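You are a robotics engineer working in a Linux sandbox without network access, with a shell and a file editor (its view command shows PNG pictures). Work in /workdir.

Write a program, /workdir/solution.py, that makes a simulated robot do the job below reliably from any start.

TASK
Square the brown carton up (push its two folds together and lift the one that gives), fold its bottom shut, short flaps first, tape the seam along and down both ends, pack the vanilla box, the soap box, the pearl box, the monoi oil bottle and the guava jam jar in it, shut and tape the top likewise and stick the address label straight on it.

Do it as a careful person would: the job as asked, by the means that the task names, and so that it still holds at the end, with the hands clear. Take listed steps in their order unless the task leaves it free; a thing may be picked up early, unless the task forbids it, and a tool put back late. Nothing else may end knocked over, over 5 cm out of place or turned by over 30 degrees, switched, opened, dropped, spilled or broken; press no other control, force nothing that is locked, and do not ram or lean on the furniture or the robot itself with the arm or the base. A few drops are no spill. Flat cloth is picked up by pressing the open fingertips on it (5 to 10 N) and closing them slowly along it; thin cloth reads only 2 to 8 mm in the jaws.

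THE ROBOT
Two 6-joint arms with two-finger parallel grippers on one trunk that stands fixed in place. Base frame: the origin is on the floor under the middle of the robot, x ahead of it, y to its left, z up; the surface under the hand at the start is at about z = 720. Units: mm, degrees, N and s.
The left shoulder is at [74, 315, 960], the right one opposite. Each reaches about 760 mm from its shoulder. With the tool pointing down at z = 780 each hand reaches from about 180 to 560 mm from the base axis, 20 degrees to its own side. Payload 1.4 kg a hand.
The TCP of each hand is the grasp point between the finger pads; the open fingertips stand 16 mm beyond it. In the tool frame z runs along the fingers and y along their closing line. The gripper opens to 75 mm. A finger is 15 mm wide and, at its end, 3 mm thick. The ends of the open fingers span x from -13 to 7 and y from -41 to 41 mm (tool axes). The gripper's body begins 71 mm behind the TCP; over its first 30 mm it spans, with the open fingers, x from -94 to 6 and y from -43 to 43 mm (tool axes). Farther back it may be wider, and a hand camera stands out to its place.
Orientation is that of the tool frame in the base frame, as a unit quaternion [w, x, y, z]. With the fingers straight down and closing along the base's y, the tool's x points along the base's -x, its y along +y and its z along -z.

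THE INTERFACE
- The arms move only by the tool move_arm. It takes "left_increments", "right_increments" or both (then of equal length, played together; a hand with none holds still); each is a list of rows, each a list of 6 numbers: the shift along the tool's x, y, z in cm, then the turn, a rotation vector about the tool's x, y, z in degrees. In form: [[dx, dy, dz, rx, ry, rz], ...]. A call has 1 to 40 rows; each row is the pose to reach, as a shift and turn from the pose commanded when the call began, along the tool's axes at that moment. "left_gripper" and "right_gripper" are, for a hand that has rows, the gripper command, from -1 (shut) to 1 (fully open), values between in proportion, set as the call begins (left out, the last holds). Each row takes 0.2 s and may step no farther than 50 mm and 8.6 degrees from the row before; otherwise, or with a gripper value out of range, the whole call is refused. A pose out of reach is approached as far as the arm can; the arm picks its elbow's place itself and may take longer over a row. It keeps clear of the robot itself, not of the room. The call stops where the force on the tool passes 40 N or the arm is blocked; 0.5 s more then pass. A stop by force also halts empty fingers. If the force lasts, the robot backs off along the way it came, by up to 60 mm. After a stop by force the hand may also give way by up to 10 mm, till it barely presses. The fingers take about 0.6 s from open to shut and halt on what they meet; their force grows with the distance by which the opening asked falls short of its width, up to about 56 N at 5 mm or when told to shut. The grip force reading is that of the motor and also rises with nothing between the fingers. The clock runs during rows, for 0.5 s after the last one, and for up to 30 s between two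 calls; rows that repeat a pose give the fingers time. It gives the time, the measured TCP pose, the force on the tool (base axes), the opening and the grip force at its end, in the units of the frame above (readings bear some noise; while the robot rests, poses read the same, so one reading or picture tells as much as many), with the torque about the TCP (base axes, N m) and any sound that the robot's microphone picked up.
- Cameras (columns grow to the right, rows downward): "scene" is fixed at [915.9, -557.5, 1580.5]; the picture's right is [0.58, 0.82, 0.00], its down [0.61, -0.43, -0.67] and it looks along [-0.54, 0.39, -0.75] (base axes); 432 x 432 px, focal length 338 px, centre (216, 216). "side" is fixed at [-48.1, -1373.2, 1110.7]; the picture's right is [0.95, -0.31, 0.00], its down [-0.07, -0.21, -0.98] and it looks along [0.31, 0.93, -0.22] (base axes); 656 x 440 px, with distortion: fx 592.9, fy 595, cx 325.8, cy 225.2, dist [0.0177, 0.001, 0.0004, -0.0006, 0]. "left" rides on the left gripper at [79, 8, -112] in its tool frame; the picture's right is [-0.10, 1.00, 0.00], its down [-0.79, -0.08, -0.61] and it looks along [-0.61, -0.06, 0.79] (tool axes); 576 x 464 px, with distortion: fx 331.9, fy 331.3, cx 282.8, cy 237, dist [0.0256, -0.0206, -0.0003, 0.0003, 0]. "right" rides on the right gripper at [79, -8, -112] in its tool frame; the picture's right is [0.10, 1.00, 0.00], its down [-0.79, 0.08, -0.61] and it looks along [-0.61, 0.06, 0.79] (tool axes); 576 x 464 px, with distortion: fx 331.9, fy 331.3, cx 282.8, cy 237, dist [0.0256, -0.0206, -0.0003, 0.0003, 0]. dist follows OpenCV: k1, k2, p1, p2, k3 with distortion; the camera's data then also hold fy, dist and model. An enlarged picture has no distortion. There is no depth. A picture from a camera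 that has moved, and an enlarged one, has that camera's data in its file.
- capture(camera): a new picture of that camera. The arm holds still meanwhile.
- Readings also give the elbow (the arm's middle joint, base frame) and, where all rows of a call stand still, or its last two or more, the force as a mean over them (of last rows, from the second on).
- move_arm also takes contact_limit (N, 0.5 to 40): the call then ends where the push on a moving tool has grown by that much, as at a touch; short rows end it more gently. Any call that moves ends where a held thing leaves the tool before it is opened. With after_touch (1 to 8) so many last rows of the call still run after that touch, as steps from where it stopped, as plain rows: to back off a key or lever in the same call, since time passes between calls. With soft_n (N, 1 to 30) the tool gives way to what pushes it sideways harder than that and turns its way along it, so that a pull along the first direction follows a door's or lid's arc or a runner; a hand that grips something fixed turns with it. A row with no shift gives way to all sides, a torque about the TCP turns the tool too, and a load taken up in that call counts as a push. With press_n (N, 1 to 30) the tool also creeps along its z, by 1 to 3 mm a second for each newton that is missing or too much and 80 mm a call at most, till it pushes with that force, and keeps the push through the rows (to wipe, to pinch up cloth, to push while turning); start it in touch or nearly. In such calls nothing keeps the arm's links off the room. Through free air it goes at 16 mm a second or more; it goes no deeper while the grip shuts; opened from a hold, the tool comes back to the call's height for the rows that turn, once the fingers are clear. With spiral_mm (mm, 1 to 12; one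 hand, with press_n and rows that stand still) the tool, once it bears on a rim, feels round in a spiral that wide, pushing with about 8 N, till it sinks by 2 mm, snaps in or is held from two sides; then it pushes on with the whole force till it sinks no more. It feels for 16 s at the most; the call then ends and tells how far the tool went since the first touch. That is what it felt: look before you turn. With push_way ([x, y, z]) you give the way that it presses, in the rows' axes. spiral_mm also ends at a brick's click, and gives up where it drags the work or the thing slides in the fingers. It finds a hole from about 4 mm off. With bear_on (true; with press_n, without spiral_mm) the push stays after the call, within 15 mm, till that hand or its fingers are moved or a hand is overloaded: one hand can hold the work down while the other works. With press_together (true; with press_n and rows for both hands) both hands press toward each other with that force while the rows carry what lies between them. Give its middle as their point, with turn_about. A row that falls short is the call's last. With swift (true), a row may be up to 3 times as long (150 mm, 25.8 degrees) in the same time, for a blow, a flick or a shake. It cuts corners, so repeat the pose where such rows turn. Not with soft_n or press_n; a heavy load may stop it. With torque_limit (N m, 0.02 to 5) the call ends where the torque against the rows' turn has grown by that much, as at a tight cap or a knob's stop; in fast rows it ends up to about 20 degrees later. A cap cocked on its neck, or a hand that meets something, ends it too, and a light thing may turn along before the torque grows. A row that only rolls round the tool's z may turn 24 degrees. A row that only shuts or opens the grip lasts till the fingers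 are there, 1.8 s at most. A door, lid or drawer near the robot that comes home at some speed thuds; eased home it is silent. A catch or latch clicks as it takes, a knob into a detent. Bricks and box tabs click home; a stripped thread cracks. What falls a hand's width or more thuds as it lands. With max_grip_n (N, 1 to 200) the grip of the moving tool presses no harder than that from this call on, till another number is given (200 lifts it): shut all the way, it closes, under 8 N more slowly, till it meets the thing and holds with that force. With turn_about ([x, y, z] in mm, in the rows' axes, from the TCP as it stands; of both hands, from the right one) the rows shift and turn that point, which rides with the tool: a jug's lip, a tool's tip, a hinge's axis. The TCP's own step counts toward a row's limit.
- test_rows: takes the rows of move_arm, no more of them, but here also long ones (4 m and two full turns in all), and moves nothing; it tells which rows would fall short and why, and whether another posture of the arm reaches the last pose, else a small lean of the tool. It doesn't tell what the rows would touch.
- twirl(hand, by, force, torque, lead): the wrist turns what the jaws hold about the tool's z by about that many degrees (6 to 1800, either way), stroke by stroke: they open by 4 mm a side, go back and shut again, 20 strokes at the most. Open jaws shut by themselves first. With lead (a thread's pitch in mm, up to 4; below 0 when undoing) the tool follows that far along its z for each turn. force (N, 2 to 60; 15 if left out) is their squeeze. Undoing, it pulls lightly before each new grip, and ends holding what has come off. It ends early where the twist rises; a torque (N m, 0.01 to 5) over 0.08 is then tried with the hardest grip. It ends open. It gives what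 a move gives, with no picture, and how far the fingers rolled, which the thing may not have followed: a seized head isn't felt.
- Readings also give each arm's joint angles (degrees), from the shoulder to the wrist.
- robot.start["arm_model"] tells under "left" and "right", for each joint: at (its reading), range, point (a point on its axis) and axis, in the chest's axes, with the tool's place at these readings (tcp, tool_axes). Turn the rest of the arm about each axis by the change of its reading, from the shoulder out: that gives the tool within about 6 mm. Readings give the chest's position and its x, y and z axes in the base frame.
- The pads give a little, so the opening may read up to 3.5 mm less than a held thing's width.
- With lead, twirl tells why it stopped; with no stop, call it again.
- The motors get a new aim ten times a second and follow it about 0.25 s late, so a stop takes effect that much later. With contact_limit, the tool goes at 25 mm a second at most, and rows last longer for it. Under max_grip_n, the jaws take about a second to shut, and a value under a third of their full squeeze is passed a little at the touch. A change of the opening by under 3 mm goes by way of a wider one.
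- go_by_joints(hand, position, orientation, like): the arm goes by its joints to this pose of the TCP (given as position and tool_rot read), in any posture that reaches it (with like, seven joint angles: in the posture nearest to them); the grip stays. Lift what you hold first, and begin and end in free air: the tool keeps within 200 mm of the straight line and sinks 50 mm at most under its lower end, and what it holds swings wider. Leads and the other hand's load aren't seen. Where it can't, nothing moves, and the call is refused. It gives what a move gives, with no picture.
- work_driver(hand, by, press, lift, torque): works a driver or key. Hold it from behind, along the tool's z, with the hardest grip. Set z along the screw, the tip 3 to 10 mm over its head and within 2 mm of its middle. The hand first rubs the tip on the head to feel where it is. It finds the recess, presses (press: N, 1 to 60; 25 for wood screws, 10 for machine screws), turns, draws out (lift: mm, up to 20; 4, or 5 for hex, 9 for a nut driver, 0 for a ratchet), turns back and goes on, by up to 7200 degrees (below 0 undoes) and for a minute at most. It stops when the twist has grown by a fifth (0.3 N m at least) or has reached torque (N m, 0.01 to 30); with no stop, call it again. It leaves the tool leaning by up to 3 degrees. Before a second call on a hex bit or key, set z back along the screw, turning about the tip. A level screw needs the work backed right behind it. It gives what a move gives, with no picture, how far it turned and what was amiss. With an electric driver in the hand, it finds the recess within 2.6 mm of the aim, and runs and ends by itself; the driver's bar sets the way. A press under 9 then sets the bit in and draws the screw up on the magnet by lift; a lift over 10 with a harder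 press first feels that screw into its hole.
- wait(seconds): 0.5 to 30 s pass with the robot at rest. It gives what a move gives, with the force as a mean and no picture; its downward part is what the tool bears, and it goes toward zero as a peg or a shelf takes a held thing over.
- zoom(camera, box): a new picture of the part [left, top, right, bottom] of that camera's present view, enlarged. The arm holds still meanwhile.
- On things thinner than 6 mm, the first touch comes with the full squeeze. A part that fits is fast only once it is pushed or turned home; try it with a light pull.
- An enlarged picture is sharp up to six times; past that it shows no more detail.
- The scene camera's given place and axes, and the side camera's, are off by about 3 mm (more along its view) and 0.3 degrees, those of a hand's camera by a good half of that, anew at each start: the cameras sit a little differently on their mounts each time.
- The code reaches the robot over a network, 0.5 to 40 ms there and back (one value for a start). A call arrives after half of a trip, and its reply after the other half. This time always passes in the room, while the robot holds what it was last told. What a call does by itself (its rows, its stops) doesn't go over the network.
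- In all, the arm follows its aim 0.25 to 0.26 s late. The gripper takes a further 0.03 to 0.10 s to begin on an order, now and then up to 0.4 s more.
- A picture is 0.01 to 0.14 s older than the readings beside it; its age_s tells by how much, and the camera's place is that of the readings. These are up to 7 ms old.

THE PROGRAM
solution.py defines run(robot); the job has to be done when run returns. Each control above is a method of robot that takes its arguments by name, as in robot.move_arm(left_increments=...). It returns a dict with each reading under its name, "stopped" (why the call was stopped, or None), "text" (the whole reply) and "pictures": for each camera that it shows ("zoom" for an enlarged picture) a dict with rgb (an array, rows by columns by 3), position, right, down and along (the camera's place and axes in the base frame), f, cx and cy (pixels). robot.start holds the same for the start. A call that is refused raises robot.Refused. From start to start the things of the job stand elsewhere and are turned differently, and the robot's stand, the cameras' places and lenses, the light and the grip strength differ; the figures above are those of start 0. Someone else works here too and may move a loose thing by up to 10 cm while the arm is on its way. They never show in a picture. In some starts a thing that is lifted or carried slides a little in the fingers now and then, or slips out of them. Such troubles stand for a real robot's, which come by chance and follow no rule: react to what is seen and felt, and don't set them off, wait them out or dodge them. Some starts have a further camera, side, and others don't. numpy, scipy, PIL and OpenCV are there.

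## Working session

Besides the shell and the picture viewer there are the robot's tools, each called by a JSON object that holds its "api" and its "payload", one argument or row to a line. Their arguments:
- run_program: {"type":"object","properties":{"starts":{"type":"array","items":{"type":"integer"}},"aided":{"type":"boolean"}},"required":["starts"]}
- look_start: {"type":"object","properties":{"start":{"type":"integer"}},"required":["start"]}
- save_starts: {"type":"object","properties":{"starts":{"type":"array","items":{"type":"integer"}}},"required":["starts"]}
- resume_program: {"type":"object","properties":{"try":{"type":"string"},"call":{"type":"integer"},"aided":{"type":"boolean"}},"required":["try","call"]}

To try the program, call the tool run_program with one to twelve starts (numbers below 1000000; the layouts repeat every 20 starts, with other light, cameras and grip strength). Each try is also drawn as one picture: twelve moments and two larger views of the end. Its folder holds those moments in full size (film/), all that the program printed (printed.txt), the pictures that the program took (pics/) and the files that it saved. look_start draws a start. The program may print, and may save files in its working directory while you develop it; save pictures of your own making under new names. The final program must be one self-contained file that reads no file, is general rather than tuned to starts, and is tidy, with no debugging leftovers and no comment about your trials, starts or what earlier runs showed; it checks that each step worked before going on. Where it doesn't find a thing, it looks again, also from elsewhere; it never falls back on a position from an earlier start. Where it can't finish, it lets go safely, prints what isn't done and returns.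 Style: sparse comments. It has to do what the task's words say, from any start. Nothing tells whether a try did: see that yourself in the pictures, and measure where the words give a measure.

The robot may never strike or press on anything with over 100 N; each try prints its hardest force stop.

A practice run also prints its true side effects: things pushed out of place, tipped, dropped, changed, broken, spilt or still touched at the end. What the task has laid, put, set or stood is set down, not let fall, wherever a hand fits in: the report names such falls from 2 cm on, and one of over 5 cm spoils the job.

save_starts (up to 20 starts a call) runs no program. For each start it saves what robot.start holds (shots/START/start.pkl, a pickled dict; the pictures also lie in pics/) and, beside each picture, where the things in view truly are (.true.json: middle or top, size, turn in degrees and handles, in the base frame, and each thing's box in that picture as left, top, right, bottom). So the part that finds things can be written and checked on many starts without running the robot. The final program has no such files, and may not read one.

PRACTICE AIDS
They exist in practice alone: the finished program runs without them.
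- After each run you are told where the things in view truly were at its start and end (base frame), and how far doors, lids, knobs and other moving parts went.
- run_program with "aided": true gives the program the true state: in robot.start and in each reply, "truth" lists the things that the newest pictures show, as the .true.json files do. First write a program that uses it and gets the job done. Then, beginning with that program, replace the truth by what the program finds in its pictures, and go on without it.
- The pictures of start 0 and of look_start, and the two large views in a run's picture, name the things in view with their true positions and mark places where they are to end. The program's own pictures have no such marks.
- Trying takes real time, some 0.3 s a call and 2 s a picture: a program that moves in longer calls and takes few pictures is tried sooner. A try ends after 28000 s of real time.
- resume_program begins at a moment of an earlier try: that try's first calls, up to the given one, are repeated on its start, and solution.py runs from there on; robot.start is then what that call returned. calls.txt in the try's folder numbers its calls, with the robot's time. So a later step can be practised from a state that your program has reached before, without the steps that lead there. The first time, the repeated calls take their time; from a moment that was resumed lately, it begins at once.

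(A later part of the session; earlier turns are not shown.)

```bash
cd /workdir; cat src/core.py src/motion.py
```

```text
"""Squares, folds, tapes, packs, closes and labels a carton with two soft arms."""
import itertools
import re

import cv2
import numpy as np
from scipy.ndimage import gaussian_filter1d, map_coordinates
from scipy.spatial.transform import Rotation

X, Y, Z = np.eye(3)
TABLE = 720.0
SIGN = {"left": 1.0, "right": -1.0}
OTHER = {"left": "right", "right": "left"}


class Trouble(Exception):
    pass


class Slipped(Trouble):
    pass


# Geometry. A pose is (point, axes); most functions also take stacks of them.

def vec(*a):
    return np.array(a, float)


def unit(v):
    return v / (np.linalg.norm(v, axis=-1, keepdims=True) + 1e-12)


def wrap(degrees, period=360):
    return (degrees + period / 2) % period - period / 2


def heading(v):
    return np.degrees(np.arctan2(v[1], v[0]))


def spin(k, degrees):
    a = np.radians(degrees)
    i, j = (k + 1) % 3, (k + 2) % 3
    R = np.zeros(np.shape(a) + (3, 3))
    R[..., k, k] = 1
    R[..., i, i] = R[..., j, j] = np.cos(a)
    R[..., j, i] = np.sin(a)
    R[..., i, j] = -R[..., j, i]
    return R


def rx(degrees):
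    return spin(0, degrees)


def ry(degrees):
    return spin(1, degrees)


def rz(degrees):
    return spin(2, degrees)


def rotvec(R):
    return np.degrees(Rotation.from_matrix(R).as_rotvec())


def from_rotvec(v):
    return Rotation.from_rotvec(np.radians(v)).as_matrix()


def down(yaw=0.0, pitch=0.0):
    """Fingers down, then pitched forward and turned about the vertical."""
    return rz(yaw) @ ry(180 - pitch)


def leaning(way, lean):
    """The turn that swings fingers which point down toward the heading way."""
    return rz(way) @ ry(-lean) @ rz(-way)


TIP = vec(-3, 0, 16)


def tip(p, R, at=TIP):
    """The pose that puts this point of the tool at p."""
    return p - R @ at, R


def touching(p, R, normal):
    """The pose in which the shut fingertips touch, at p, a face with this normal."""
    return tip(p, R, TIP - vec(10, 3, 0) * np.tanh(6 * normal @ R))


def shifted(pose, by):
    return pose[0] + by, pose[1]


def backed(pose, by):
    return pose[0] - by * pose[1][:, 2], pose[1]


def relative(pose, other):
    """The other pose, in the axes of the first."""
    return pose[1].T @ (other[0] - pose[0]), pose[1].T @ other[1]


def carrying(hold, p, R, at=0 * X):
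    """The pose of the tool that gives a held thing the axes R and puts its point at on p."""
    return tip(p, R @ hold[1].T, hold[0] + hold[1] @ at)


def between(a, b, u):
    return a[0] + (b[0] - a[0]) * u, from_rotvec(rotvec(b[1] @ a[1].T) * u) @ a[1]


def apart(a, b):
    return np.linalg.norm(a[0] - b[0]), np.linalg.norm(rotvec(b[1] @ a[1].T))


def stack(poses):
    return np.array([p for p, _ in poses]), np.array([R for _, R in poses])


def pose_of(reply, side):
    w, x, y, z = reply[side + "_tool_rot"]
    return np.array(reply[side + "_position"], float), Rotation.from_quat([x, y, z, w]).as_matrix()


# The arms

LIMITS = np.array([[-148, 173], [-88, 118], [2, 175], [-88, 88], [2, 178], [-118, 118]], float)
WRIST = vec(44, 0, 166.3)
MOUNT = np.array([[0, 0, 1], [0, 1, 0], [-1, 0, 0]], float)


def base(side):
    return vec(60, 300 * SIGN[side], 960)


def joints(side, p, R):
    """Joint angles for a TCP pose, and how much farther the arm could stretch."""
    s = SIGN[side]
    w = p - R @ WRIST - base(side)
    yaw = np.degrees(np.arctan2(w[..., 1], w[..., 0]))
    Ra = rz(-yaw) @ R
    swing = np.degrees(np.arcsin(np.clip(Ra[..., 1, 2], -1, 1)))
    pitch = wrap(np.degrees(np.arctan2(-Ra[..., 2, 2], Ra[..., 0, 2])) - 90) + 90
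    Rw = rz(-swing) @ ry(-pitch) @ Ra
    roll = np.degrees(np.arctan2(Rw[..., 2, 1], Rw[..., 1, 1]))
    r = np.hypot(w[..., 0], w[..., 1]) - 20 - 74 * np.cos(np.radians(pitch))
    h = w[..., 2] + 74 * np.sin(np.radians(pitch))
    a, b, d = 264.0, np.hypot(245, 60), np.hypot(r, h)
    spare = a + b - 1 - d
    d = np.clip(d, 20, a + b - 1e-6)
    shoulder = np.degrees(np.arctan2(r, h) - np.arccos(np.clip((a * a + d * d - b * b) / (2 * a * d), -1, 1)))
    elbow = 180 - np.degrees(np.arccos(np.clip((a * a + b * b - d * d) / (2 * a * b), -1, 1)) - np.arctan2(60, 245))
    q = np.stack([-s * yaw, shoulder, elbow, pitch - shoulder - elbow + 90, 90 + s * swing, -s * roll], -1)
    return q, spare


def forward(side, q):
    """TCP pose at these joint angles, and the points along the arm."""
    s = SIGN[side]
    R = rz(-s * q[..., 0])
    points = [base(side) + R @ vec(20, 0, 0)]
    for angle, link in ((q[..., 1], vec(0, 0, 264)), (q[..., 2] - 90, vec(245, 0, 60)), (q[..., 3], vec(74, 0, 0))):
        R = R @ ry(angle)
        points.append(points[-1] + R @ link)
    R = R @ rz(s * (q[..., 4] - 90)) @ rx(-s * q[..., 5]) @ MOUNT
    return points[-1] + R @ WRIST, R, points


def jacobian(side, q):
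    """Columns: shift (mm) and turn (degrees) of the TCP for one degree of each joint."""
    s = SIGN[side]
    p, R, pts = forward(side, q)
    bend = rz(-s * q[0]) @ Y
    axes = np.array([-s * Z, bend, bend, bend, s * np.cross(unit(pts[3] - pts[2]), bend), -s * R[:, 2]])
    origins = np.array([base(side), pts[0], pts[1], pts[2], pts[3], pts[3]])
    return np.hstack([np.cross(axes, p - origins) * np.pi / 180, axes]).T


# Moving

FRICTION = vec(0.18, 0.55, 0.58, 0.55, 0.55, 0.3)
STIFFNESS = vec(80, 80, 80, 10, 10, 10) * np.pi / 180
BACKLASH = 0.08
MOST_LEAD = 100
ROWS = 40
BODY = ((25, 0, 828), (138, 426, 30)), ((0, 0, 1200), (40, 40, 400)), ((60, 300, 920), (50, 50, 70)), ((60, -300, 920), (50, 50, 70))
NOTHING = np.zeros((0, 4))


def each(value, side):
    return value[side] if isinstance(value, dict) else value


def true_pose(side, q, lag, cal):
    """cal: six joint offsets, the shift and tilt of the arm's base, and the shift and turn of the camera on its mount."""
    p, R, _ = forward(side, q + cal[:6] - BACKLASH * lag)
    tilt = rx(cal[9]) @ ry(cal[10])
    return (p - base(side)) @ tilt.T + base(side) + cal[6:9], tilt @ R


def home_pose(side, swing):
    turn = rz(SIGN[side] * swing)
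    return base(side) + turn @ vec(175, 180 * SIGN[side], 50), turn @ down(-25 * SIGN[side], 10)


class Arm:
    """One arm: its calibration, what it was last told and where it truly is."""

    def __init__(self, side, reply):
        self.side = side
        self.cal = np.zeros(17)
        self.lag = np.zeros(6)
        self.bias = np.zeros(6)
        self.thing = self.load = self.push = self.hold = None
        self.held, self.gripped, self.unsure = NOTHING, 0.0, False
        self.read(reply)
        self.told = pose_of(reply, side)
        self.aim = self.pose

    def read(self, reply):
        self.q = joints(self.side, *pose_of(reply, self.side))[0]
        self.angles = list(reply[self.side + "_joint angles"])
        self.width = reply[self.side + "_gripper_width"]
        self.force = np.array(reply[self.side + "_wrist_force"])

    @property
    def pose(self):
        return true_pose(self.side, self.q, self.lag, self.cal)

    @property
    def miss(self):
        return self.pose[0] - self.aim[0]

    @property
    def laden(self):
        """Whether its load bends the arm so much that its camera is off."""
        return self.load is not None and self.load[0][2] > 2

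    def joints(self, p, R):
        tilt = rx(self.cal[9]) @ ry(self.cal[10])
        q, spare = joints(self.side, (p - base(self.side) - self.cal[6:9]) @ tilt + base(self.side), tilt.T @ R)
        return q - self.cal[:6], spare

    def motor(self, p, R):
        return self.joints(p, R)[0]

    def margin(self, p, R):
        """The least distance from a limit, in degrees; negative out of reach."""
        q, spare = self.joints(p, R)
        return np.minimum(spare / 2, np.minimum(q - LIMITS[:, 0], LIMITS[:, 1] - q).min(-1))

    def balls(self, pose=None, width=None, held=NOTHING):
        p, R = pose or self.pose
        hand = np.vstack([hand_balls(self.width if width is None else width), self.held, held])
        return np.concatenate([link_balls(self.side, joints(self.side, p, R)[0]), placed(hand, p, R)], -2)

    def give(self, q, R, *loads):
        """How far the soft joints must be led to bear a load or to push; each is (force, point of the tool)."""
        J, lead = jacobian(self.side, q), np.zeros(6)
        for force, point in filter(None, loads):
            lead += (J[:3].T @ force * 180 / np.pi + J[3:].T @ np.cross(R @ point, force)) / 1000 / STIFFNESS
        return lead

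    def lead(self, pose, *loads):
        """How far the command lies beyond the pose; the robot takes too long a lead for a blocked arm."""
        q = self.motor(*pose)
        return np.linalg.norm(jacobian(self.side, q)[:3] @ self.give(q, pose[1], *loads))

    def order(self, p, R):
        q = self.motor(p, R)
        self.lag = np.clip(self.lag + (q - self.motor(*self.aim)) / 0.2, -1, 1)
        self.aim = (p, R)
        give = self.give(q, R, self.load, self.push) * MOST_LEAD / max(self.lead(self.aim, self.load, self.push), MOST_LEAD)
        q = q + (FRICTION + BACKLASH) * self.lag + self.bias + give
        return forward(self.side, np.clip(q, LIMITS[:, 0] + 0.3, LIMITS[:, 1] - 0.3))[:2]


class Mover:
    """Moves the arms to true poses and keeps them clear of what is known to stand about."""

    def __init__(self, robot):
        self.robot = robot
        self.arm = {side: Arm(side, robot.start) for side in SIGN}
        self.left, self.right = self.arm["left"], self.arm["right"]
        self.blocks = {"robot": [(vec(*centre), np.eye(3), vec(*half)) for centre, half in BODY]}
        self.homes = {side: home_pose(side, 0) for side in SIGN}
        self.dice = np.random.default_rng(0)

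    def take(self, reply):
        for arm in self.arm.values():
            arm.read(reply)
        return reply

    def wait(self, seconds):
        self.take(self.robot.wait(seconds=seconds))

    def in_steps(self, orders):
        """The commanded poses, with more between them where a row would be too long."""
        poses = {side: [self.arm[side].told] + path for side, path in orders.items()}
        fine = {side: [] for side in poses}
        for k in range(min(map(len, orders.values()))):
            n = int(np.ceil(max(max(d / 48, a / 8.3, 1) for d, a in (apart(p[k], p[k + 1]) for p in poses.values()))))
            for side, p in poses.items():
                fine[side] += [between(p[k], p[k + 1], (i + 1) / n) for i in range(n)]
        return fine

    def increments(self, orders):
        steps = {side: [relative(self.arm[side].told, pose) for pose in path[:ROWS]] for side, path in orders.items()}
        return {side + "_increments": [np.r_[p / 10, rotvec(R)].tolist() for p, R in rows] for side, rows in steps.items()}

    def leave_out_short(self, orders):
        """Replaces each row that would fall short by the one before it."""
        text = self.robot.test_rows(**self.increments(orders))["text"]
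        for side, rows in re.findall(r"(left|right) hand would fall short: row ([\d, ]+)", text):
            for k in map(int, rows.replace(",", " ").split()):
                orders[side][k - 1] = orders[side][k - 2] if k > 1 else self.arm[side].told

    def after_stop(self, reply, moving, going_on):
        """A stop makes the measured pose the commanded one, for both arms."""
        for side, arm in self.arm.items():
            arm.told = pose_of(reply, side)
        for side, arm in self.arm.items():
            if side not in moving and arm.push:
                self.send({side: [arm.order(*arm.aim)]}, {}, {})
            elif not going_on:
                arm.aim, arm.bias = arm.pose, np.zeros(6)

    def send(self, orders, grip, options):
        """Plays commanded poses; False if the robot stopped short of their end."""
        goals, cuts = {side: path[-1] for side, path in orders.items()}, 0
        options = dict(options, **{side + "_gripper": float(np.clip(width / 37.5 - 1, -1, 1)) for side, width in grip.items()})
        while all(orders.values()) and cuts < 5:
            orders = self.in_steps(orders)
            reply = self.take(self.robot.move_arm(**self.increments(orders), **options))
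            ended = re.search(r"(?:stopped in|as far as the arm can:) row (\d+)", reply["text"])
            done, stop = int(ended.group(1)) if ended else ROWS, reply["stopped"] or ""
            short = dict(re.findall(r"(left|right) hand out of reach.*?short by ([\d.]+) mm", reply["text"]))
            for side, path in orders.items():
                arm = self.arm[side]
                before, last = ([arm.told] + path[:done])[-2:]
                arm.told = between(last, before, min(float(short.get(side, 0)) / max(apart(last, before)[0], 0.1), 1))
                arm.unsure |= side in short
            if stop:
                self.after_stop(reply, orders, "held thing left" in stop)
            for arm in (self.arm[side] for side in orders):
                if len(arm.held) and arm.width < arm.gripped - 6:
                    arm.aim = arm.pose
                    raise Slipped("a thing has slipped out of the %s hand" % arm.side)
            if stop and "held thing left" not in stop:
                return False
            orders = {side: path[min(done, len(path)) - bool(stop):] for side, path in orders.items()}
            cuts += bool(short or stop)
            if short and all(orders.values()):
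                self.leave_out_short(orders)
        lost = [self.arm[side] for side, goal in goals.items() if apart(self.arm[side].told, goal)[0] > 10]
        for arm in lost:
            arm.aim, arm.bias = arm.pose, np.zeros(6)
        return not lost

    def resume_track(self, arm):
        """After a row that fell short, only a move by the joints tells what the arm is commanded to."""
        pose = forward(arm.side, arm.q)[:2]
        x, y, z, w = Rotation.from_matrix(pose[1]).as_quat()
        try:
            self.take(self.robot.go_by_joints(hand=arm.side, position=pose[0].tolist(), orientation=[w, x, y, z], like=arm.angles))
            arm.told, arm.aim, arm.unsure = pose, arm.pose, False
        except self.robot.Refused:
            pass

    def move(self, left=None, right=None, speed=150, turn=35, grip=None, hold=0, **options):
        """Takes the tools through their waypoints, in step with each other."""
        paths = {side: [self.arm[side].aim] + (path if isinstance(path, list) else [path])
                 for side, path in (("left", left), ("right", right)) if path is not None}
        longest = max(map(len, paths.values()))
        paths = {side: path + path[-1:] * (longest - len(path)) for side, path in paths.items()}
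        times = np.cumsum([0] + [max(max(d / speed, a / turn, 1e-4) for d, a in (apart(p[k], p[k + 1]) for p in paths.values()))
                                 for k in range(longest - 1)])
        orders = {side: [] for side in paths}
        for t in np.linspace(0, times[-1], int(np.ceil(times[-1] / 0.2)) + 1)[1:]:
            k = min(np.searchsorted(times, t - 1e-9), longest - 1) - 1
            for side, path in paths.items():
                orders[side].append(self.arm[side].order(*between(path[k], path[k + 1], (t - times[k]) / (times[k + 1] - times[k]))))
        return self.send({side: rows + rows[-1:] * hold for side, rows in orders.items()}, grip or {}, options)

    def go(self, side, path, width=None, **options):
        return self.move(**{side: path}, grip=None if width is None else {side: width}, **options)

    def grip(self, side, width, force=200):
        self.send({side: [self.arm[side].told] * 4}, {side: width}, {"max_grip_n": force})
        self.arm[side].gripped = self.arm[side].width
        return self.arm[side].width

    def settle(self, *sides, tol=1.5):
        """Takes out what is left between the aim and the pose reached; for free air only."""
        for _ in range(2):
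            todo = {}
            for side in sides:
                arm = self.arm[side]
                d, a = apart(arm.pose, arm.aim)
                if d > tol or a > tol / 2:
                    miss = arm.motor(*arm.aim) + BACKLASH * arm.lag - arm.q
                    arm.bias = np.clip(arm.bias + miss, -6, 6)
                    arm.lag = np.where(abs(miss) > 0.1, np.sign(miss), arm.lag)
                    todo[side] = arm.aim
            if todo:
                self.move(**todo)

    def relax(self, *sides):
        for side in sides or SIGN:
            self.arm[side].push = None

    def clearance(self, balls, skip=(), also=()):
        """For each pose, an arm's gap to the table, to the things about and to its own upper part."""
        own, balls = gap(balls[..., 1:6:2, :], balls[..., 19:, :]), balls[..., 6:, :]
        body = balls[..., :13 + len(PALM), :] if "table" in skip else balls
        return np.min([own, (body[..., 2] - body[..., 3]).min(-1) - TABLE, self.distance(balls, skip, also)], 0)

    def distance(self, balls, skip=(), also=()):
        return block_gap(balls, [block for name, blocks in self.blocks.items() if name not in skip for block in blocks] + list(also))

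    def room(self, paths, width=0, skip=("carton", "table"), alone=False, also=(), held=NOTHING):
        """How well the poses suit, in mm: the least of reach, clearance and the gap between the arms."""
        poses = {side: stack(path) for side, path in paths.items()}
        least = min(2.5 * self.arm[side].margin(*pose).min() for side, pose in poses.items())
        if least < -10:
            return least - 30
        balls = {side: self.arm[side].balls(pose, each(width, side), held if side == list(paths)[-1] else NOTHING) for side, pose in poses.items()}
        for some in balls.values():
            least = min(least, self.clearance(some, skip, also).min())
        if not alone:
            pair = [balls[side] if side in balls else self.arm[side].balls() for side in SIGN]
            least = min(least, gap(*pair).min() - 30)
        return least

    def room_to_push(self, side, pose, push):
        """The robot refuses a command that comes near its body, and the command for a push lies well beyond the pose."""
        arm = self.arm[side]
        q = arm.motor(*pose)
        commands = forward(side, q + np.linspace(0, 1, 5)[:, None] * arm.give(q, pose[1], push))[:2]
        return min(block_gap(arm.balls(commands, 0)[:, 6:], self.blocks["robot"]).min() + 3, (MOST_LEAD + 20 - arm.lead(pose, push)) / 2)

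    def choose(self, score, *ranges, enough=12, cost=None):
        """The best of all combinations, and its room: room counts up to enough, less the cost.

        A score may yield several rooms, the quick ones first; the least counts. Options early in their ranges cost less.
        """
        cost = cost or (lambda *option: 0.4 * sum(list(values).index(value) for values, value in zip(ranges, option)))
        best, chosen = -np.inf, None
        for option in sorted(itertools.product(*ranges), key=lambda option: cost(*option)):
            price, room = cost(*option), np.inf
            if enough - price <= best:
                break
            rooms = score(*option)
            for part in [rooms] if np.isscalar(rooms) else rooms:
                room = min(room, part)
                if room - price <= best:
                    break
            else:
                best, chosen = min(room, enough) - price, (option, room)
        return chosen

    def way(self, side, goal, width, skip):
        """Poses of a free way to the goal, straight in the joints between up to two turning points."""
        arm, other = self.arm[side], self.arm[OTHER[side]].balls()
        a, b = joints(side, *arm.aim)[0], joints(side, *goal)[0]

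        def sample(vias, n=7):
            nodes = np.vstack([a, vias, b])
            return np.vstack([np.linspace(nodes[k], nodes[k + 1], n + 1)[1:] for k in range(3)])

        def cost(vias):
            q = np.vstack([a, sample(vias)])
            p, R, _ = forward(side, q)
            balls = arm.balls((p, R), width)
            free = np.minimum(self.clearance(balls, skip), gap(balls[:, ::2], other[::2]) - 35)
            steps = np.linalg.norm(np.diff(p, axis=0), axis=1) + 1.5 * np.linalg.norm(np.diff(q, axis=0), axis=1)
            run = np.r_[0, np.cumsum(steps)]
            need = np.minimum(32, np.minimum(free[0] + 0.15 * run, free[-1] + 0.15 * (run[-1] - run)))
            short = np.maximum(need - free, 0).max() + np.maximum(3 - arm.margin(p, R)[1:-1], 0).max()
            return 40 * short + run[-1] + 3 * max(steps.max() - 90, 0), short

        def raised(pose, up):
            lean = leaning(heading(pose[0] - base(side)), up / 8)
            return joints(side, pose[0] + up * Z, lean @ pose[1])[0]

        best = np.array([a + (b - a) / 3, b + (a - b) / 3])
        value, short = cost(best)
        if short > 1:
            tries = [np.array([raised(arm.aim, u), raised(goal, v)]) for u in (10, 70, 140, 220) for v in (10, 70, 140, 220)]
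            for k in range(240):
                if k >= len(tries) and short < 1 and k > 40:
                    break
                vias = tries[k] if k < len(tries) else best + self.dice.normal(size=(2, 6)) * self.dice.choice([4, 10, 22])
                vias = np.clip(vias, LIMITS[:, 0] + 6, LIMITS[:, 1] - 12)
                found = cost(vias)
                if found[0] < value:
                    best, (value, short) = vias, found
        return list(zip(*forward(side, sample(best))[:2]))[:-1] + [goal]

    def travel(self, side, goal, width=None, skip=(), speed=230, turn=45):
        arm = self.arm[side]
        arm.push, arm.bias = None, np.zeros(6)
        for attempt in range(4):
            if arm.unsure:
                self.resume_track(arm)
            if not self.go(side, self.way(side, goal, max(arm.width, width or 0), skip), width, speed=speed, turn=turn):
                self.go(side, shifted(arm.aim, vec(-15, 25 * SIGN[side], 25)))
            elif attempt or np.linalg.norm(arm.miss) < 16:
                return
            else:
                arm.unsure = True
        raise Trouble("the %s arm found no free way" % side)

    def arrive(self, goals, width=None):
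        """Brings one hand or both to their goals, with the other arm out of the way."""
        def clear(side):
            return gap(self.arm[side].balls(goals[side], each(width, side)), self.arm[OTHER[side]].balls())

        order = sorted(goals, key=clear, reverse=True)
        if clear(order[0]) < 90 and not self.arm[OTHER[order[0]]].push:
            self.home(OTHER[order[0]])
        for side in order:
            self.travel(side, goals[side], each(width, side))

    def home(self, *sides):
        for side in sorted(sides or SIGN, key=lambda s: -self.arm[s].aim[0][1] * SIGN[s]):
            if apart(self.arm[side].aim, self.homes[side])[0] > 20:
                self.travel(side, self.homes[side])
```

```bash
cd /workdir; cat src/fold.py
```

```text
# Squaring, turning and folding the carton

FORK = 24.0
CORNER = vec(7, 0, 16)
SQUARING = {"left": 0, "right": FORK}


def stop_pose(carton, along, pitch, out=0.0, up=0.0):
    """The shut fingertips on the table, against the left fold."""
    return tip(carton.floor(along, 125 + out, up), rz(carton.yaw) @ rx(-30) @ down(0, pitch), CORNER)


def fork_pose(carton, along, pitch, angle, out=0.0, up=0.0, lean=None):
    """The parted fingers astride the right fold, when the walls stand at this angle."""
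    lean = lean or np.interp(angle, (15, 70, 90, 135), (10, 35, 40, 25))
    t, l = np.radians([max(angle, 1), lean])
    inner = min(FORK / np.cos(l), FORK * (np.sin(l) / np.tan(t) + np.cos(l)) - CARD * np.sin(t))
    point = carton.floor(along, inner - out - LENGTH / 2 - WIDTH * np.cos(t), 7 + WIDTH * np.sin(t) + up)
    return tip(point, rz(carton.yaw) @ rx(lean) @ down(0, pitch), CORNER + FORK / 2 * Y)


def slid(carton, a=0.0, b=0.0):
    return carton.moved(carton.place + rz(carton.yaw) @ vec(a, b, 0))


class Turn:
    """A way to take the carton between the fingertips of both hands, turn it end over end and set it down elsewhere.

    A grip is the opening, how far the hand slants toward the wall, and its lean and its roll at the start and at the end.
    """

    def __init__(self, stance, yaw, half, heights, ahead, force, pairs):
        self.stance, self.yaw, self.half, self.heights, self.ahead, self.force, self.pairs = stance, yaw, half, heights, ahead, force, pairs
        self.drop = 7 * (stance == "legs")

    def hand(self, side, place, grip, height, part, gap=0.0):
        width, slant, leans, rolls = grip
        s, (middle, R) = SIGN[side], standing(place, TABLE + height)
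        point = middle + R @ vec(self.ahead * part, s * (self.half + gap), 0)
        axes = R @ ry(-np.interp(part, (0, 1), leans)) @ rx(-s * slant) @ down() @ rz(-s * np.interp(part, (0, 1), rolls))
        return touching(point, axes, s * R[:, 1]) if width else tip(point, axes)

    def path(self, side, start, end, grip):
        low, high, last = self.heights
        return ([self.hand(side, start, grip, low + up, 0, gap) for up, gap in ((30, 35), (0, 15), (0, 0))]
                + [self.hand(side, start + (end - start) * u, grip, min(high, low + 50 + 150 * u), u) for u in np.linspace(0, 1, 7)]
                + [self.hand(side, end, grip, min(last + up, max(high, last + up * (gap > 0))), 1, gap) for up, gap in ((24, 0), (self.drop, 0), (self.drop, 20), (30, 50))])

    def result(self, place):
        return Carton(place + self.yaw * Z, self.stance, 90.0)


# The open hand turns with the wall and keeps the tube from shearing; the shut one is its pivot
SPANNING = [(60, slant, (lean, lean - 90), (roll, roll)) for roll in (-90, 90) for slant in (58, 68) for lean in (55, 45, 65, 75)]
PIVOTING = [(0, slant, (lean, lean), (-20, -20)) for slant in (45, 35) for lean in (20, 35, 5)]
ROLLING = [(0, 55, (55 + lean, lean), (roll - 55, roll + 95)) for lean in (0, 10, 20, -10) for roll in (0, -12, -24)]
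PUSHING = [(0, 50, (lean, lean), (0, 0)) for lean in (20, 30, 40, 10)]
FLIP = Turn("legs", 90, 123, (112, 199, 141), 25, 10, [(SPANNING, PIVOTING), (PIVOTING, SPANNING)])
OVER = Turn("upright", 0, 88, (126, 197, 70), 0, 6.5, [(ROLLING, ROLLING)])
SLIDE = Turn("upright", 0, 88, (62, 62, 62), 0, 7.5, [(PUSHING, PUSHING)])


def flap_of(carton, side, short):
    return max((1, 3) if short else (0, 2), key=lambda k: SIGN[side] * carton.outward(k)[1])


def flap_pose(carton, side, short, option, angle, reach=None, gap=0.0):
    """The shut fingertips on the outer face of the flap on this hand's side; a reach below 0 is on its wall."""
    s, k, (lean, turn, along) = SIGN[side], flap_of(carton, side, short), option
    ahead = heading(carton.outward(k)) - 90 * s
    if short:
        R = leaning(ahead, lean) @ down(ahead - s * (90 - turn), np.interp(angle, (0, 100, 150), (46, 46, 12)))
    else:
        R = rz(ahead) @ rx(-s * (28 + turn)) @ down(0, 25 + lean)
    reach = (66 if short else np.interp(angle, (45, 90), (74, 62))) if reach is None else reach
    point, normal = carton.on_flap(k, angle, reach, -s * along)
    return touching(point + (CARD / 2 + gap) * normal, R, normal)


def pinch_pose(carton, k, way, pitch, along, up=0.0):
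    return carton.on_flap(k, carton.flaps[0, k], 68, along)[0] + up * Z, down(carton.yaw + way, pitch)


class Folder(Bench):
    def squaring_room(self, carton, along, left_pitch, right_pitch, shift):
        there = slid(carton, b=-shift)
        stops = [stop_pose(c, along, left_pitch, *at) for c, at in ((carton, (5, 60)), (carton, (5, 0)), (carton, ()), (there, (0, 14)))]
        forks = [fork_pose(c, along, right_pitch, *at) for c, at in ((carton, (carton.walls, 8, 60)), (carton, (carton.walls, 8)), (carton, (88,)), (there, (88,)))]
        yield self.room({"left": stops, "right": forks}, SQUARING)
        yield self.room({"right": [fork_pose(there, along, right_pitch, angle) for angle in (110, 135)]}, FORK, alone=True)
        yield self.distance(block_balls(there.moved(walls=135).bulk(), 40), ("carton", "poster")) + 25

    def plan_squaring(self, carton):
        return self.choose(lambda *option: self.squaring_room(carton, *option), (0, -25, 25, -45), (0, 15, 30), (0, 15, 30),
                           (110,) if carton.walls < 5 else (0, 55, 110), cost=lambda a, l, r, shift: 0.04 * (abs(a) + l + r) + 0.01 * shift)

    def slide_flat(self, a, b):
        """Slides the flat carton along the table under the fingertips of both hands."""
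        def poses(carton, up):
            return {side: tip(carton.floor(-10, across, 11 + up), down(carton.yaw - 15 * SIGN[side], 25), CORNER)
                    for side, across in (("left", 50), ("right", -210))}

        self.approach(lambda: (poses(self.carton, 80), None))
        self.move(**poses(self.carton, 0), speed=60)
        for arm in self.arm.values():
            arm.push = -8 * Z, TIP
        self.move(**poses(self.carton, 0), hold=1)
        self.note_carton(slid(self.carton, a, b))
        for arm in self.arm.values():
            arm.push = rz(self.carton.yaw) @ unit(vec(a, b, 0)) * 4 - 8 * Z, TIP
        self.move(**poses(self.carton, 0), speed=40, hold=1)
        self.relax()
        self.move(**poses(self.carton, 80))
        self.see_carton()

    def make_room(self):
        """Slides the flat carton to where the hands can get at both of its folds."""
        def score(a, b):
            carton = slid(self.carton, a, b)
            yield self.free(carton) + 8
            yield self.plan_squaring(carton)[1]

        for _ in range(2):
            if self.carton.walls < 5 and self.plan_squaring(self.carton)[1] < 6:
                by, _ = self.choose(score, (0, -30, -60, 25), (0, -25, 25, -50, 50), cost=lambda a, b: 0.04 * np.hypot(a, b))
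                if any(by):
                    self.slide_flat(*by)

    def raise_walls(self, squeeze):
        """Pushes the folds together, lifts the right one and holds the walls well past square till the creases have set."""
        def plan():
            self.make_room()
            along, left_pitch, right_pitch, _ = option = self.plan_squaring(self.carton)[0]
            return {"left": stop_pose(self.carton, along, left_pitch, 8, 90),
                    "right": fork_pose(self.carton, along, right_pitch, self.carton.walls, 8, 90)}, option

        def stop(*at):
            return stop_pose(carton, along, left_pitch, *at)

        def fork(*at, **lean):
            return fork_pose(carton, along, right_pitch, *at, **lean)

        def lift(angle, inward, onward, *stop_at):
            force = rz(carton.yaw) @ rx(-angle) @ vec(0, inward, onward)
            self.right.push = force, TIP
            if not stop_at:
                return self.go("right", fork(angle), speed=60, hold=1)
            self.left.push = force * vec(-1, -1, 0) - Z * (stop_at[1] < 2), TIP
            self.move(stop(*stop_at), fork(angle), speed=60, hold=1)

        def closing():
            """By how much the hands are nearer to each other than they were told."""
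            return (self.right.miss - self.left.miss) @ across

        def give_up():
            self.relax()
            self.move(*(shifted(arm.pose, 60 * Z + 15 * SIGN[side] * across) for side, arm in self.arm.items()))
            self.home()

        along, left_pitch, right_pitch, shift = self.approach(plan, SQUARING, loose=(12, 4, 4))
        carton, start, across = self.carton, self.carton.walls, rz(self.carton.yaw) @ Y
        self.move(stop(6, 20), fork(start, 8, 20))
        self.settle("left", "right")
        self.move(stop(3, -1), fork(start, 8, -6), speed=40)
        self.move(stop(-1, 0), fork(start, -3, -6), speed=40)
        if start < 12:
            for force, up in ((5, -6), (10, -4), (10, 10), (squeeze - 4, 12), (squeeze, 12)):
                self.left.push, self.right.push = (-force * across - Z, TIP), (force * across, TIP)
                self.move(stop(0, 1), fork(start, 0, up), speed=40, hold=1)
                if closing() > 35:
                    return give_up()
        for angle, force in ((12, squeeze - 2), (25, 11), (45, 8), (65, 7), (88, 5)):
            if angle > min(start, 87):
                lift(angle, force, 2, 0, 1)
                if closing() > 55:
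                    return give_up()
        if shift:
            lift(92, 2, 2, 0, 15)
            carton = slid(carton, b=-shift)
            inward = 0
            for _ in range(4):
                lift(92, 2, 2, -inward, 15)
                inward -= closing()
                if closing() > -8:
                    break
            p, R = self.left.pose
            carton = slid(carton, b=(p + R @ CORNER - carton.centre) @ across - 126)
        self.right.push = -6 * Z, TIP
        self.relax("left")
        self.move([stop(30, 40), stop(90, 190)], fork(94))
        self.note_carton(carton.moved(walls=92.0))
        self.home("left")
        for angle, force in ((100, 6), (118, 4), (135, 3)):
            lift(angle, force, 2)
        self.wait(30)
        self.relax()
        self.go("right", [fork(angle, 0, 12, lean=30) for angle in (125, 110, 100, 90)] + [fork(90, 15, 40, lean=30)], speed=80)
        self.home("right")

    def square(self):
        for squeeze in (18, 21, 21, 24, 24):
            before = self.carton
            self.raise_walls(squeeze)
            self.see_carton(loose=(20, 4, 4), others=[before.moved(walls=angle) for angle in (2.0, 26.0)])
            if abs(self.carton.walls - 92) < 9:
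                return
        raise Trouble("the carton does not stay square")

    def plan_turn(self, turn, place):
        """The grip of each hand for taking the carton there, and the room that leaves."""
        def best(side, grips):
            return self.choose(lambda grip: self.room({side: turn.path(side, self.carton.place, place, grip)}, grip[0], alone=True), grips, enough=25)

        plans = max(([best(side, grips) for side, grips in zip(SIGN, pair)] for pair in turn.pairs), key=lambda plans: min(room for _, room in plans))
        return {side: plan[0][0] for side, plan in zip(SIGN, plans)}, min(room for _, room in plans)

    def turn_carton(self, turn, suits, *ranges):
        """Turns the carton with both hands and sets it down where it suits what comes next."""
        def score(*place):
            yield self.free(turn.result(vec(*place)))
            yield self.plan_turn(turn, vec(*place))[1] - 5
            yield from suits(turn.result(vec(*place)))

        def plan():
            place = vec(*self.choose(score, *ranges)[0])
            grips = self.plan_turn(turn, place)[0]
            widths.update({side: grip[0] for side, grip in grips.items()})
            return {side: turn.path(side, self.carton.place, place, grip)[0] for side, grip in grips.items()}, (place, grips)

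        def follow(k, squeeze=0, **options):
            """The hands sag under the load, which each step makes up for; the squeeze magnifies a difference between them."""
            across = rz(np.interp(k, (3, 9), (start[2], place[2]))) @ Y
            for side, arm in self.arm.items():
                arm.push = (-SIGN[side] * squeeze * across + 0.7 * Z * (2 < k < 11), TIP) if squeeze else None
            moved = self.move(**{side: shifted(path[k], trim[side] * (squeeze > 0)) for side, path in paths.items()}, **options)
            misses = {side: arm.miss + trim[side] for side, arm in self.arm.items()}
            for side in SIGN if k > 2 else ():
                miss = 0.43 * misses[side] + 0.17 * misses[OTHER[side]]
                trim[side] = np.clip(trim[side] - miss + across * (miss @ across), -20, 20)
            return moved

        widths, trim = {}, {side: 0 * X for side in SIGN}
        place, grips = self.approach(plan, widths)
        start = self.carton.place
        paths = {side: turn.path(side, start, place, grip) for side, grip in grips.items()}
        lead = max(self.arm[side].lead(pose, (turn.force * Y, TIP)) for side, path in paths.items() for pose in path[2:12])
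        force = turn.force * min(1, 72 / lead)
        follow(1)
        self.settle("left", "right")
        if (follow(2, speed=30) and follow(2, force, hold=2) and follow(3, force, speed=50)
                and all(follow(k, force, speed=70, turn=30) for k in range(4, 11)) and follow(11, force, speed=30, hold=1)):
            follow(12, speed=60)
            follow(13)
        else:
            self.relax()
            self.move(**{side: shifted(arm.pose, vec(0, 70 * SIGN[side], 30)) for side, arm in self.arm.items()}, speed=60)
        self.note_carton(turn.result(place))

    def stand_up(self):
        """Stands the carton on its top flaps, bottom up."""
        for _ in range(3):
            before = self.carton
            self.turn_carton(FLIP, self.short_room, self.edge_range(390, 100), (0, 30, -30, 60, -60), (0, 10, -10))
            self.see_carton(loose=(8, 8, 4), others=[before])
            if self.carton.stance == "legs":
                return
        raise Trouble("the carton does not stand on its end")

    def edge_range(self, best, inset):
        """Distances from the robot at which the carton may stand, the better ones first."""
        return sorted(np.arange(max(self.edge + inset, 310), max(self.edge + 240, 470), 20), key=lambda x: abs(x - best))

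    def flap_room(self, carton, side, short, option):
        k, panels = flap_of(carton, side, short), carton.blocks()
        path = [flap_pose(carton, side, short, option, angle) for angle in ((50, 90, 120, 145) if short else (50, 90))]
        path += [flap_pose(carton, side, short, option, 0, reach, 25) for reach in (-8, 70)]
        return self.room({side: path}, alone=True, also=[panels[4 + (k + 1) % 4], panels[4 + (k + 3) % 4]] if short else ())

    def plan_flaps(self, carton, short):
        """For each hand how it is best held to fold its flap, and the room that leaves."""
        ranges = ((0, 10, 20), (0, 20), (0, -20, 20)) if short else ((0, 12, -12), (0, 10), (0, -30))
        plans = {side: self.choose(lambda *option: self.flap_room(carton, side, short, option), *ranges,
                                   cost=lambda lean, turn, along: 0.1 * (abs(lean) + turn + abs(along))) for side in SIGN}
        return {side: plan[0] for side, plan in plans.items()}, min(plan[1] for plan in plans.values())

    def short_room(self, carton):
        yield 40 - 2 * abs(wrap(carton.yaw - 90, 180))
        yield self.plan_flaps(carton.moved(flaps=carton.flaps * [[0], [1]]), True)[1]

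    def come_to_flaps(self, short, reaches):
        """Brings the hands to their flaps, so far from the creases; gives the way each is held."""
        def poses(options, gap, up=0):
            angles = {side: self.carton.flaps[0, flap_of(self.carton, side, short)] for side in SIGN}
            return {side: shifted(flap_pose(self.carton, side, short, options[side], angles[side], reach, gap), up * Z)
                    for side, reach in reaches.items()}

        def plan():
            options = self.plan_flaps(self.carton, short)[0]
            return poses(options, 45, 25), options

        options = self.approach(plan)
        self.move(**poses(options, 14), speed=80)
        self.settle("left", "right")
        self.move(**poses(options, 0), speed=40)
        return options

    def fold_short(self):
        """Folds both short flaps, then bends each well into the carton while the other is held, so that they stay down."""
        def press(**plans):
            for side, (angles, reach, force) in plans.items():
                self.arm[side].push = -force * self.carton.on_flap(flap_of(self.carton, side, True), angles[-1], 0)[1], TIP
            self.move(**{side: [flap_pose(self.carton, side, True, options[side], angle, reach) for angle in angles]
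                         for side, (angles, reach, _) in plans.items()}, speed=80, hold=1)

        def rest(side):
            return self.carton.flaps[0, flap_of(self.carton, side, True)]

        for attempt in range(4):
            options = self.come_to_flaps(True, {"left": 66, "right": 66})
            for angle in (15, 40, 65, 90):
                if angle > min(map(rest, SIGN)):
                    press(**{side: ([max(angle - k, rest(side)) for k in (10, 0)], 64, 4.5 * (angle > rest(side) + 10)) for side in SIGN})
            for side in SIGN:
                if rest(side) < 87:
                    press(**{side: ([100], 66, 3), OTHER[side]: ([104], 48, 5)})
                    press(**{side: ([115, 130, 145, 153 + 3 * attempt], 66, 3)})
                    self.wait(12)
                    press(**{side: ([130, 110], 60, 1)})
            self.relax()
            self.move(**{side: [flap_pose(self.carton, side, True, options[side], angle, 55, gap) for angle, gap in ((95, 8), (70, 25), (40, 55))]
                         for side in SIGN}, speed=80)
            self.carton.flaps[0, 1::2] = 92
            self.see_carton("left", "right", loose=(4, 20, 4))
            if rest("left") > 86.5 - 2 * attempt and rest("right") > 81 - 2 * attempt:
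                return
        raise Trouble("the short flaps do not stay down")

    def drag_path(self, place, side, k, way, pitch, along):
        return [pinch_pose(self.carton.moved(self.carton.place + (place - self.carton.place) * u), k, way, pitch, along, up)
                for u, up in ((0, 0), (0, 45), (0.25, 20), (0.5, 20), (0.75, 20), (1, 45), (1, 0))]

    def plan_drag(self, place):
        """The best way to take the carton there by a long flap."""
        ways = [way for way in (0, 180) if abs(wrap((self.carton.yaw + place[2]) / 2 + way)) < 110]
        return self.choose(lambda side, *option: self.room({side: self.drag_path(place, side, *option)}, 40, alone=True),
                           SIGN, (0, 2), ways, (30, 15, 45), (0, -50, 50), cost=lambda side, k, way, pitch, along: 0.05 * abs(pitch - 30) + 0.06 * abs(along))

    def drag(self, place, lift):
        def plan():
            side, *option = self.plan_drag(place)[0]
            self.home(OTHER[side])
            return {side: pinch_pose(self.carton, *option, 75)}, (side, option)

        side, option = self.approach(plan, 50)
        path = self.drag_path(place, side, *option)
        self.go(side, path[1])
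        self.settle(side)
        self.go(side, path[0], speed=60)
        if self.grip(side, 0, 25) > 1:
            self.go(side, [shifted(path[0], lift * Z)] + [shifted(pose, (lift - 20) * Z) for pose in path[2:5]] + [shifted(path[6], lift * Z)], speed=70, turn=25)
            self.go(side, shifted(path[6], -Z), speed=35, hold=1)
            self.note_carton(self.carton.moved(place))
        self.grip(side, 50)
        self.go(side, shifted(self.arm[side].aim, 55 * Z))
        self.see_carton(side)

    def step_toward(self, goal):
        """The goal, or a place on the way to it, to which the carton can be taken in one go."""
        def place(part, dx, dy):
            return self.carton.place + (goal - self.carton.place) * part + vec(dx, dy, 0)

        def score(*option):
            for u in (1, 0.75, 0.5, 0.25):
                yield self.free(self.carton.moved(self.carton.place + (place(*option) - self.carton.place) * u)) + 6
            yield self.plan_drag(place(*option))[1]

        parts = (1, 0.5) if abs(goal[2] - self.carton.yaw) < 100 else (0.5,)
        return place(*self.choose(score, parts, (0, -30, 30), (0, -50, 50), enough=8, cost=lambda part, dx, dy: 6 * (1 - part) + 0.2 * np.hypot(dx, dy) * part ** 2)[0])

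    def bring(self, suits, *ranges, lift=15, enough=12):
        """Moves the open carton till it stands where it suits what comes next."""
        def score(*place):
            yield self.free(self.carton.moved(place)) + enough - 12
            yield from suits(self.carton.moved(place))

        goal, room = self.choose(score, *ranges, enough=enough)
        for attempt in range(6):
            if all(part > min(room, enough) * (0.75 - 0.1 * attempt) - 1 for part in suits(self.carton)) or offset(self.carton.place, vec(*goal)) < 8:
                return
            self.drag(self.step_toward(vec(*goal)), lift)
        raise Trouble("the carton cannot be brought to its place")
```

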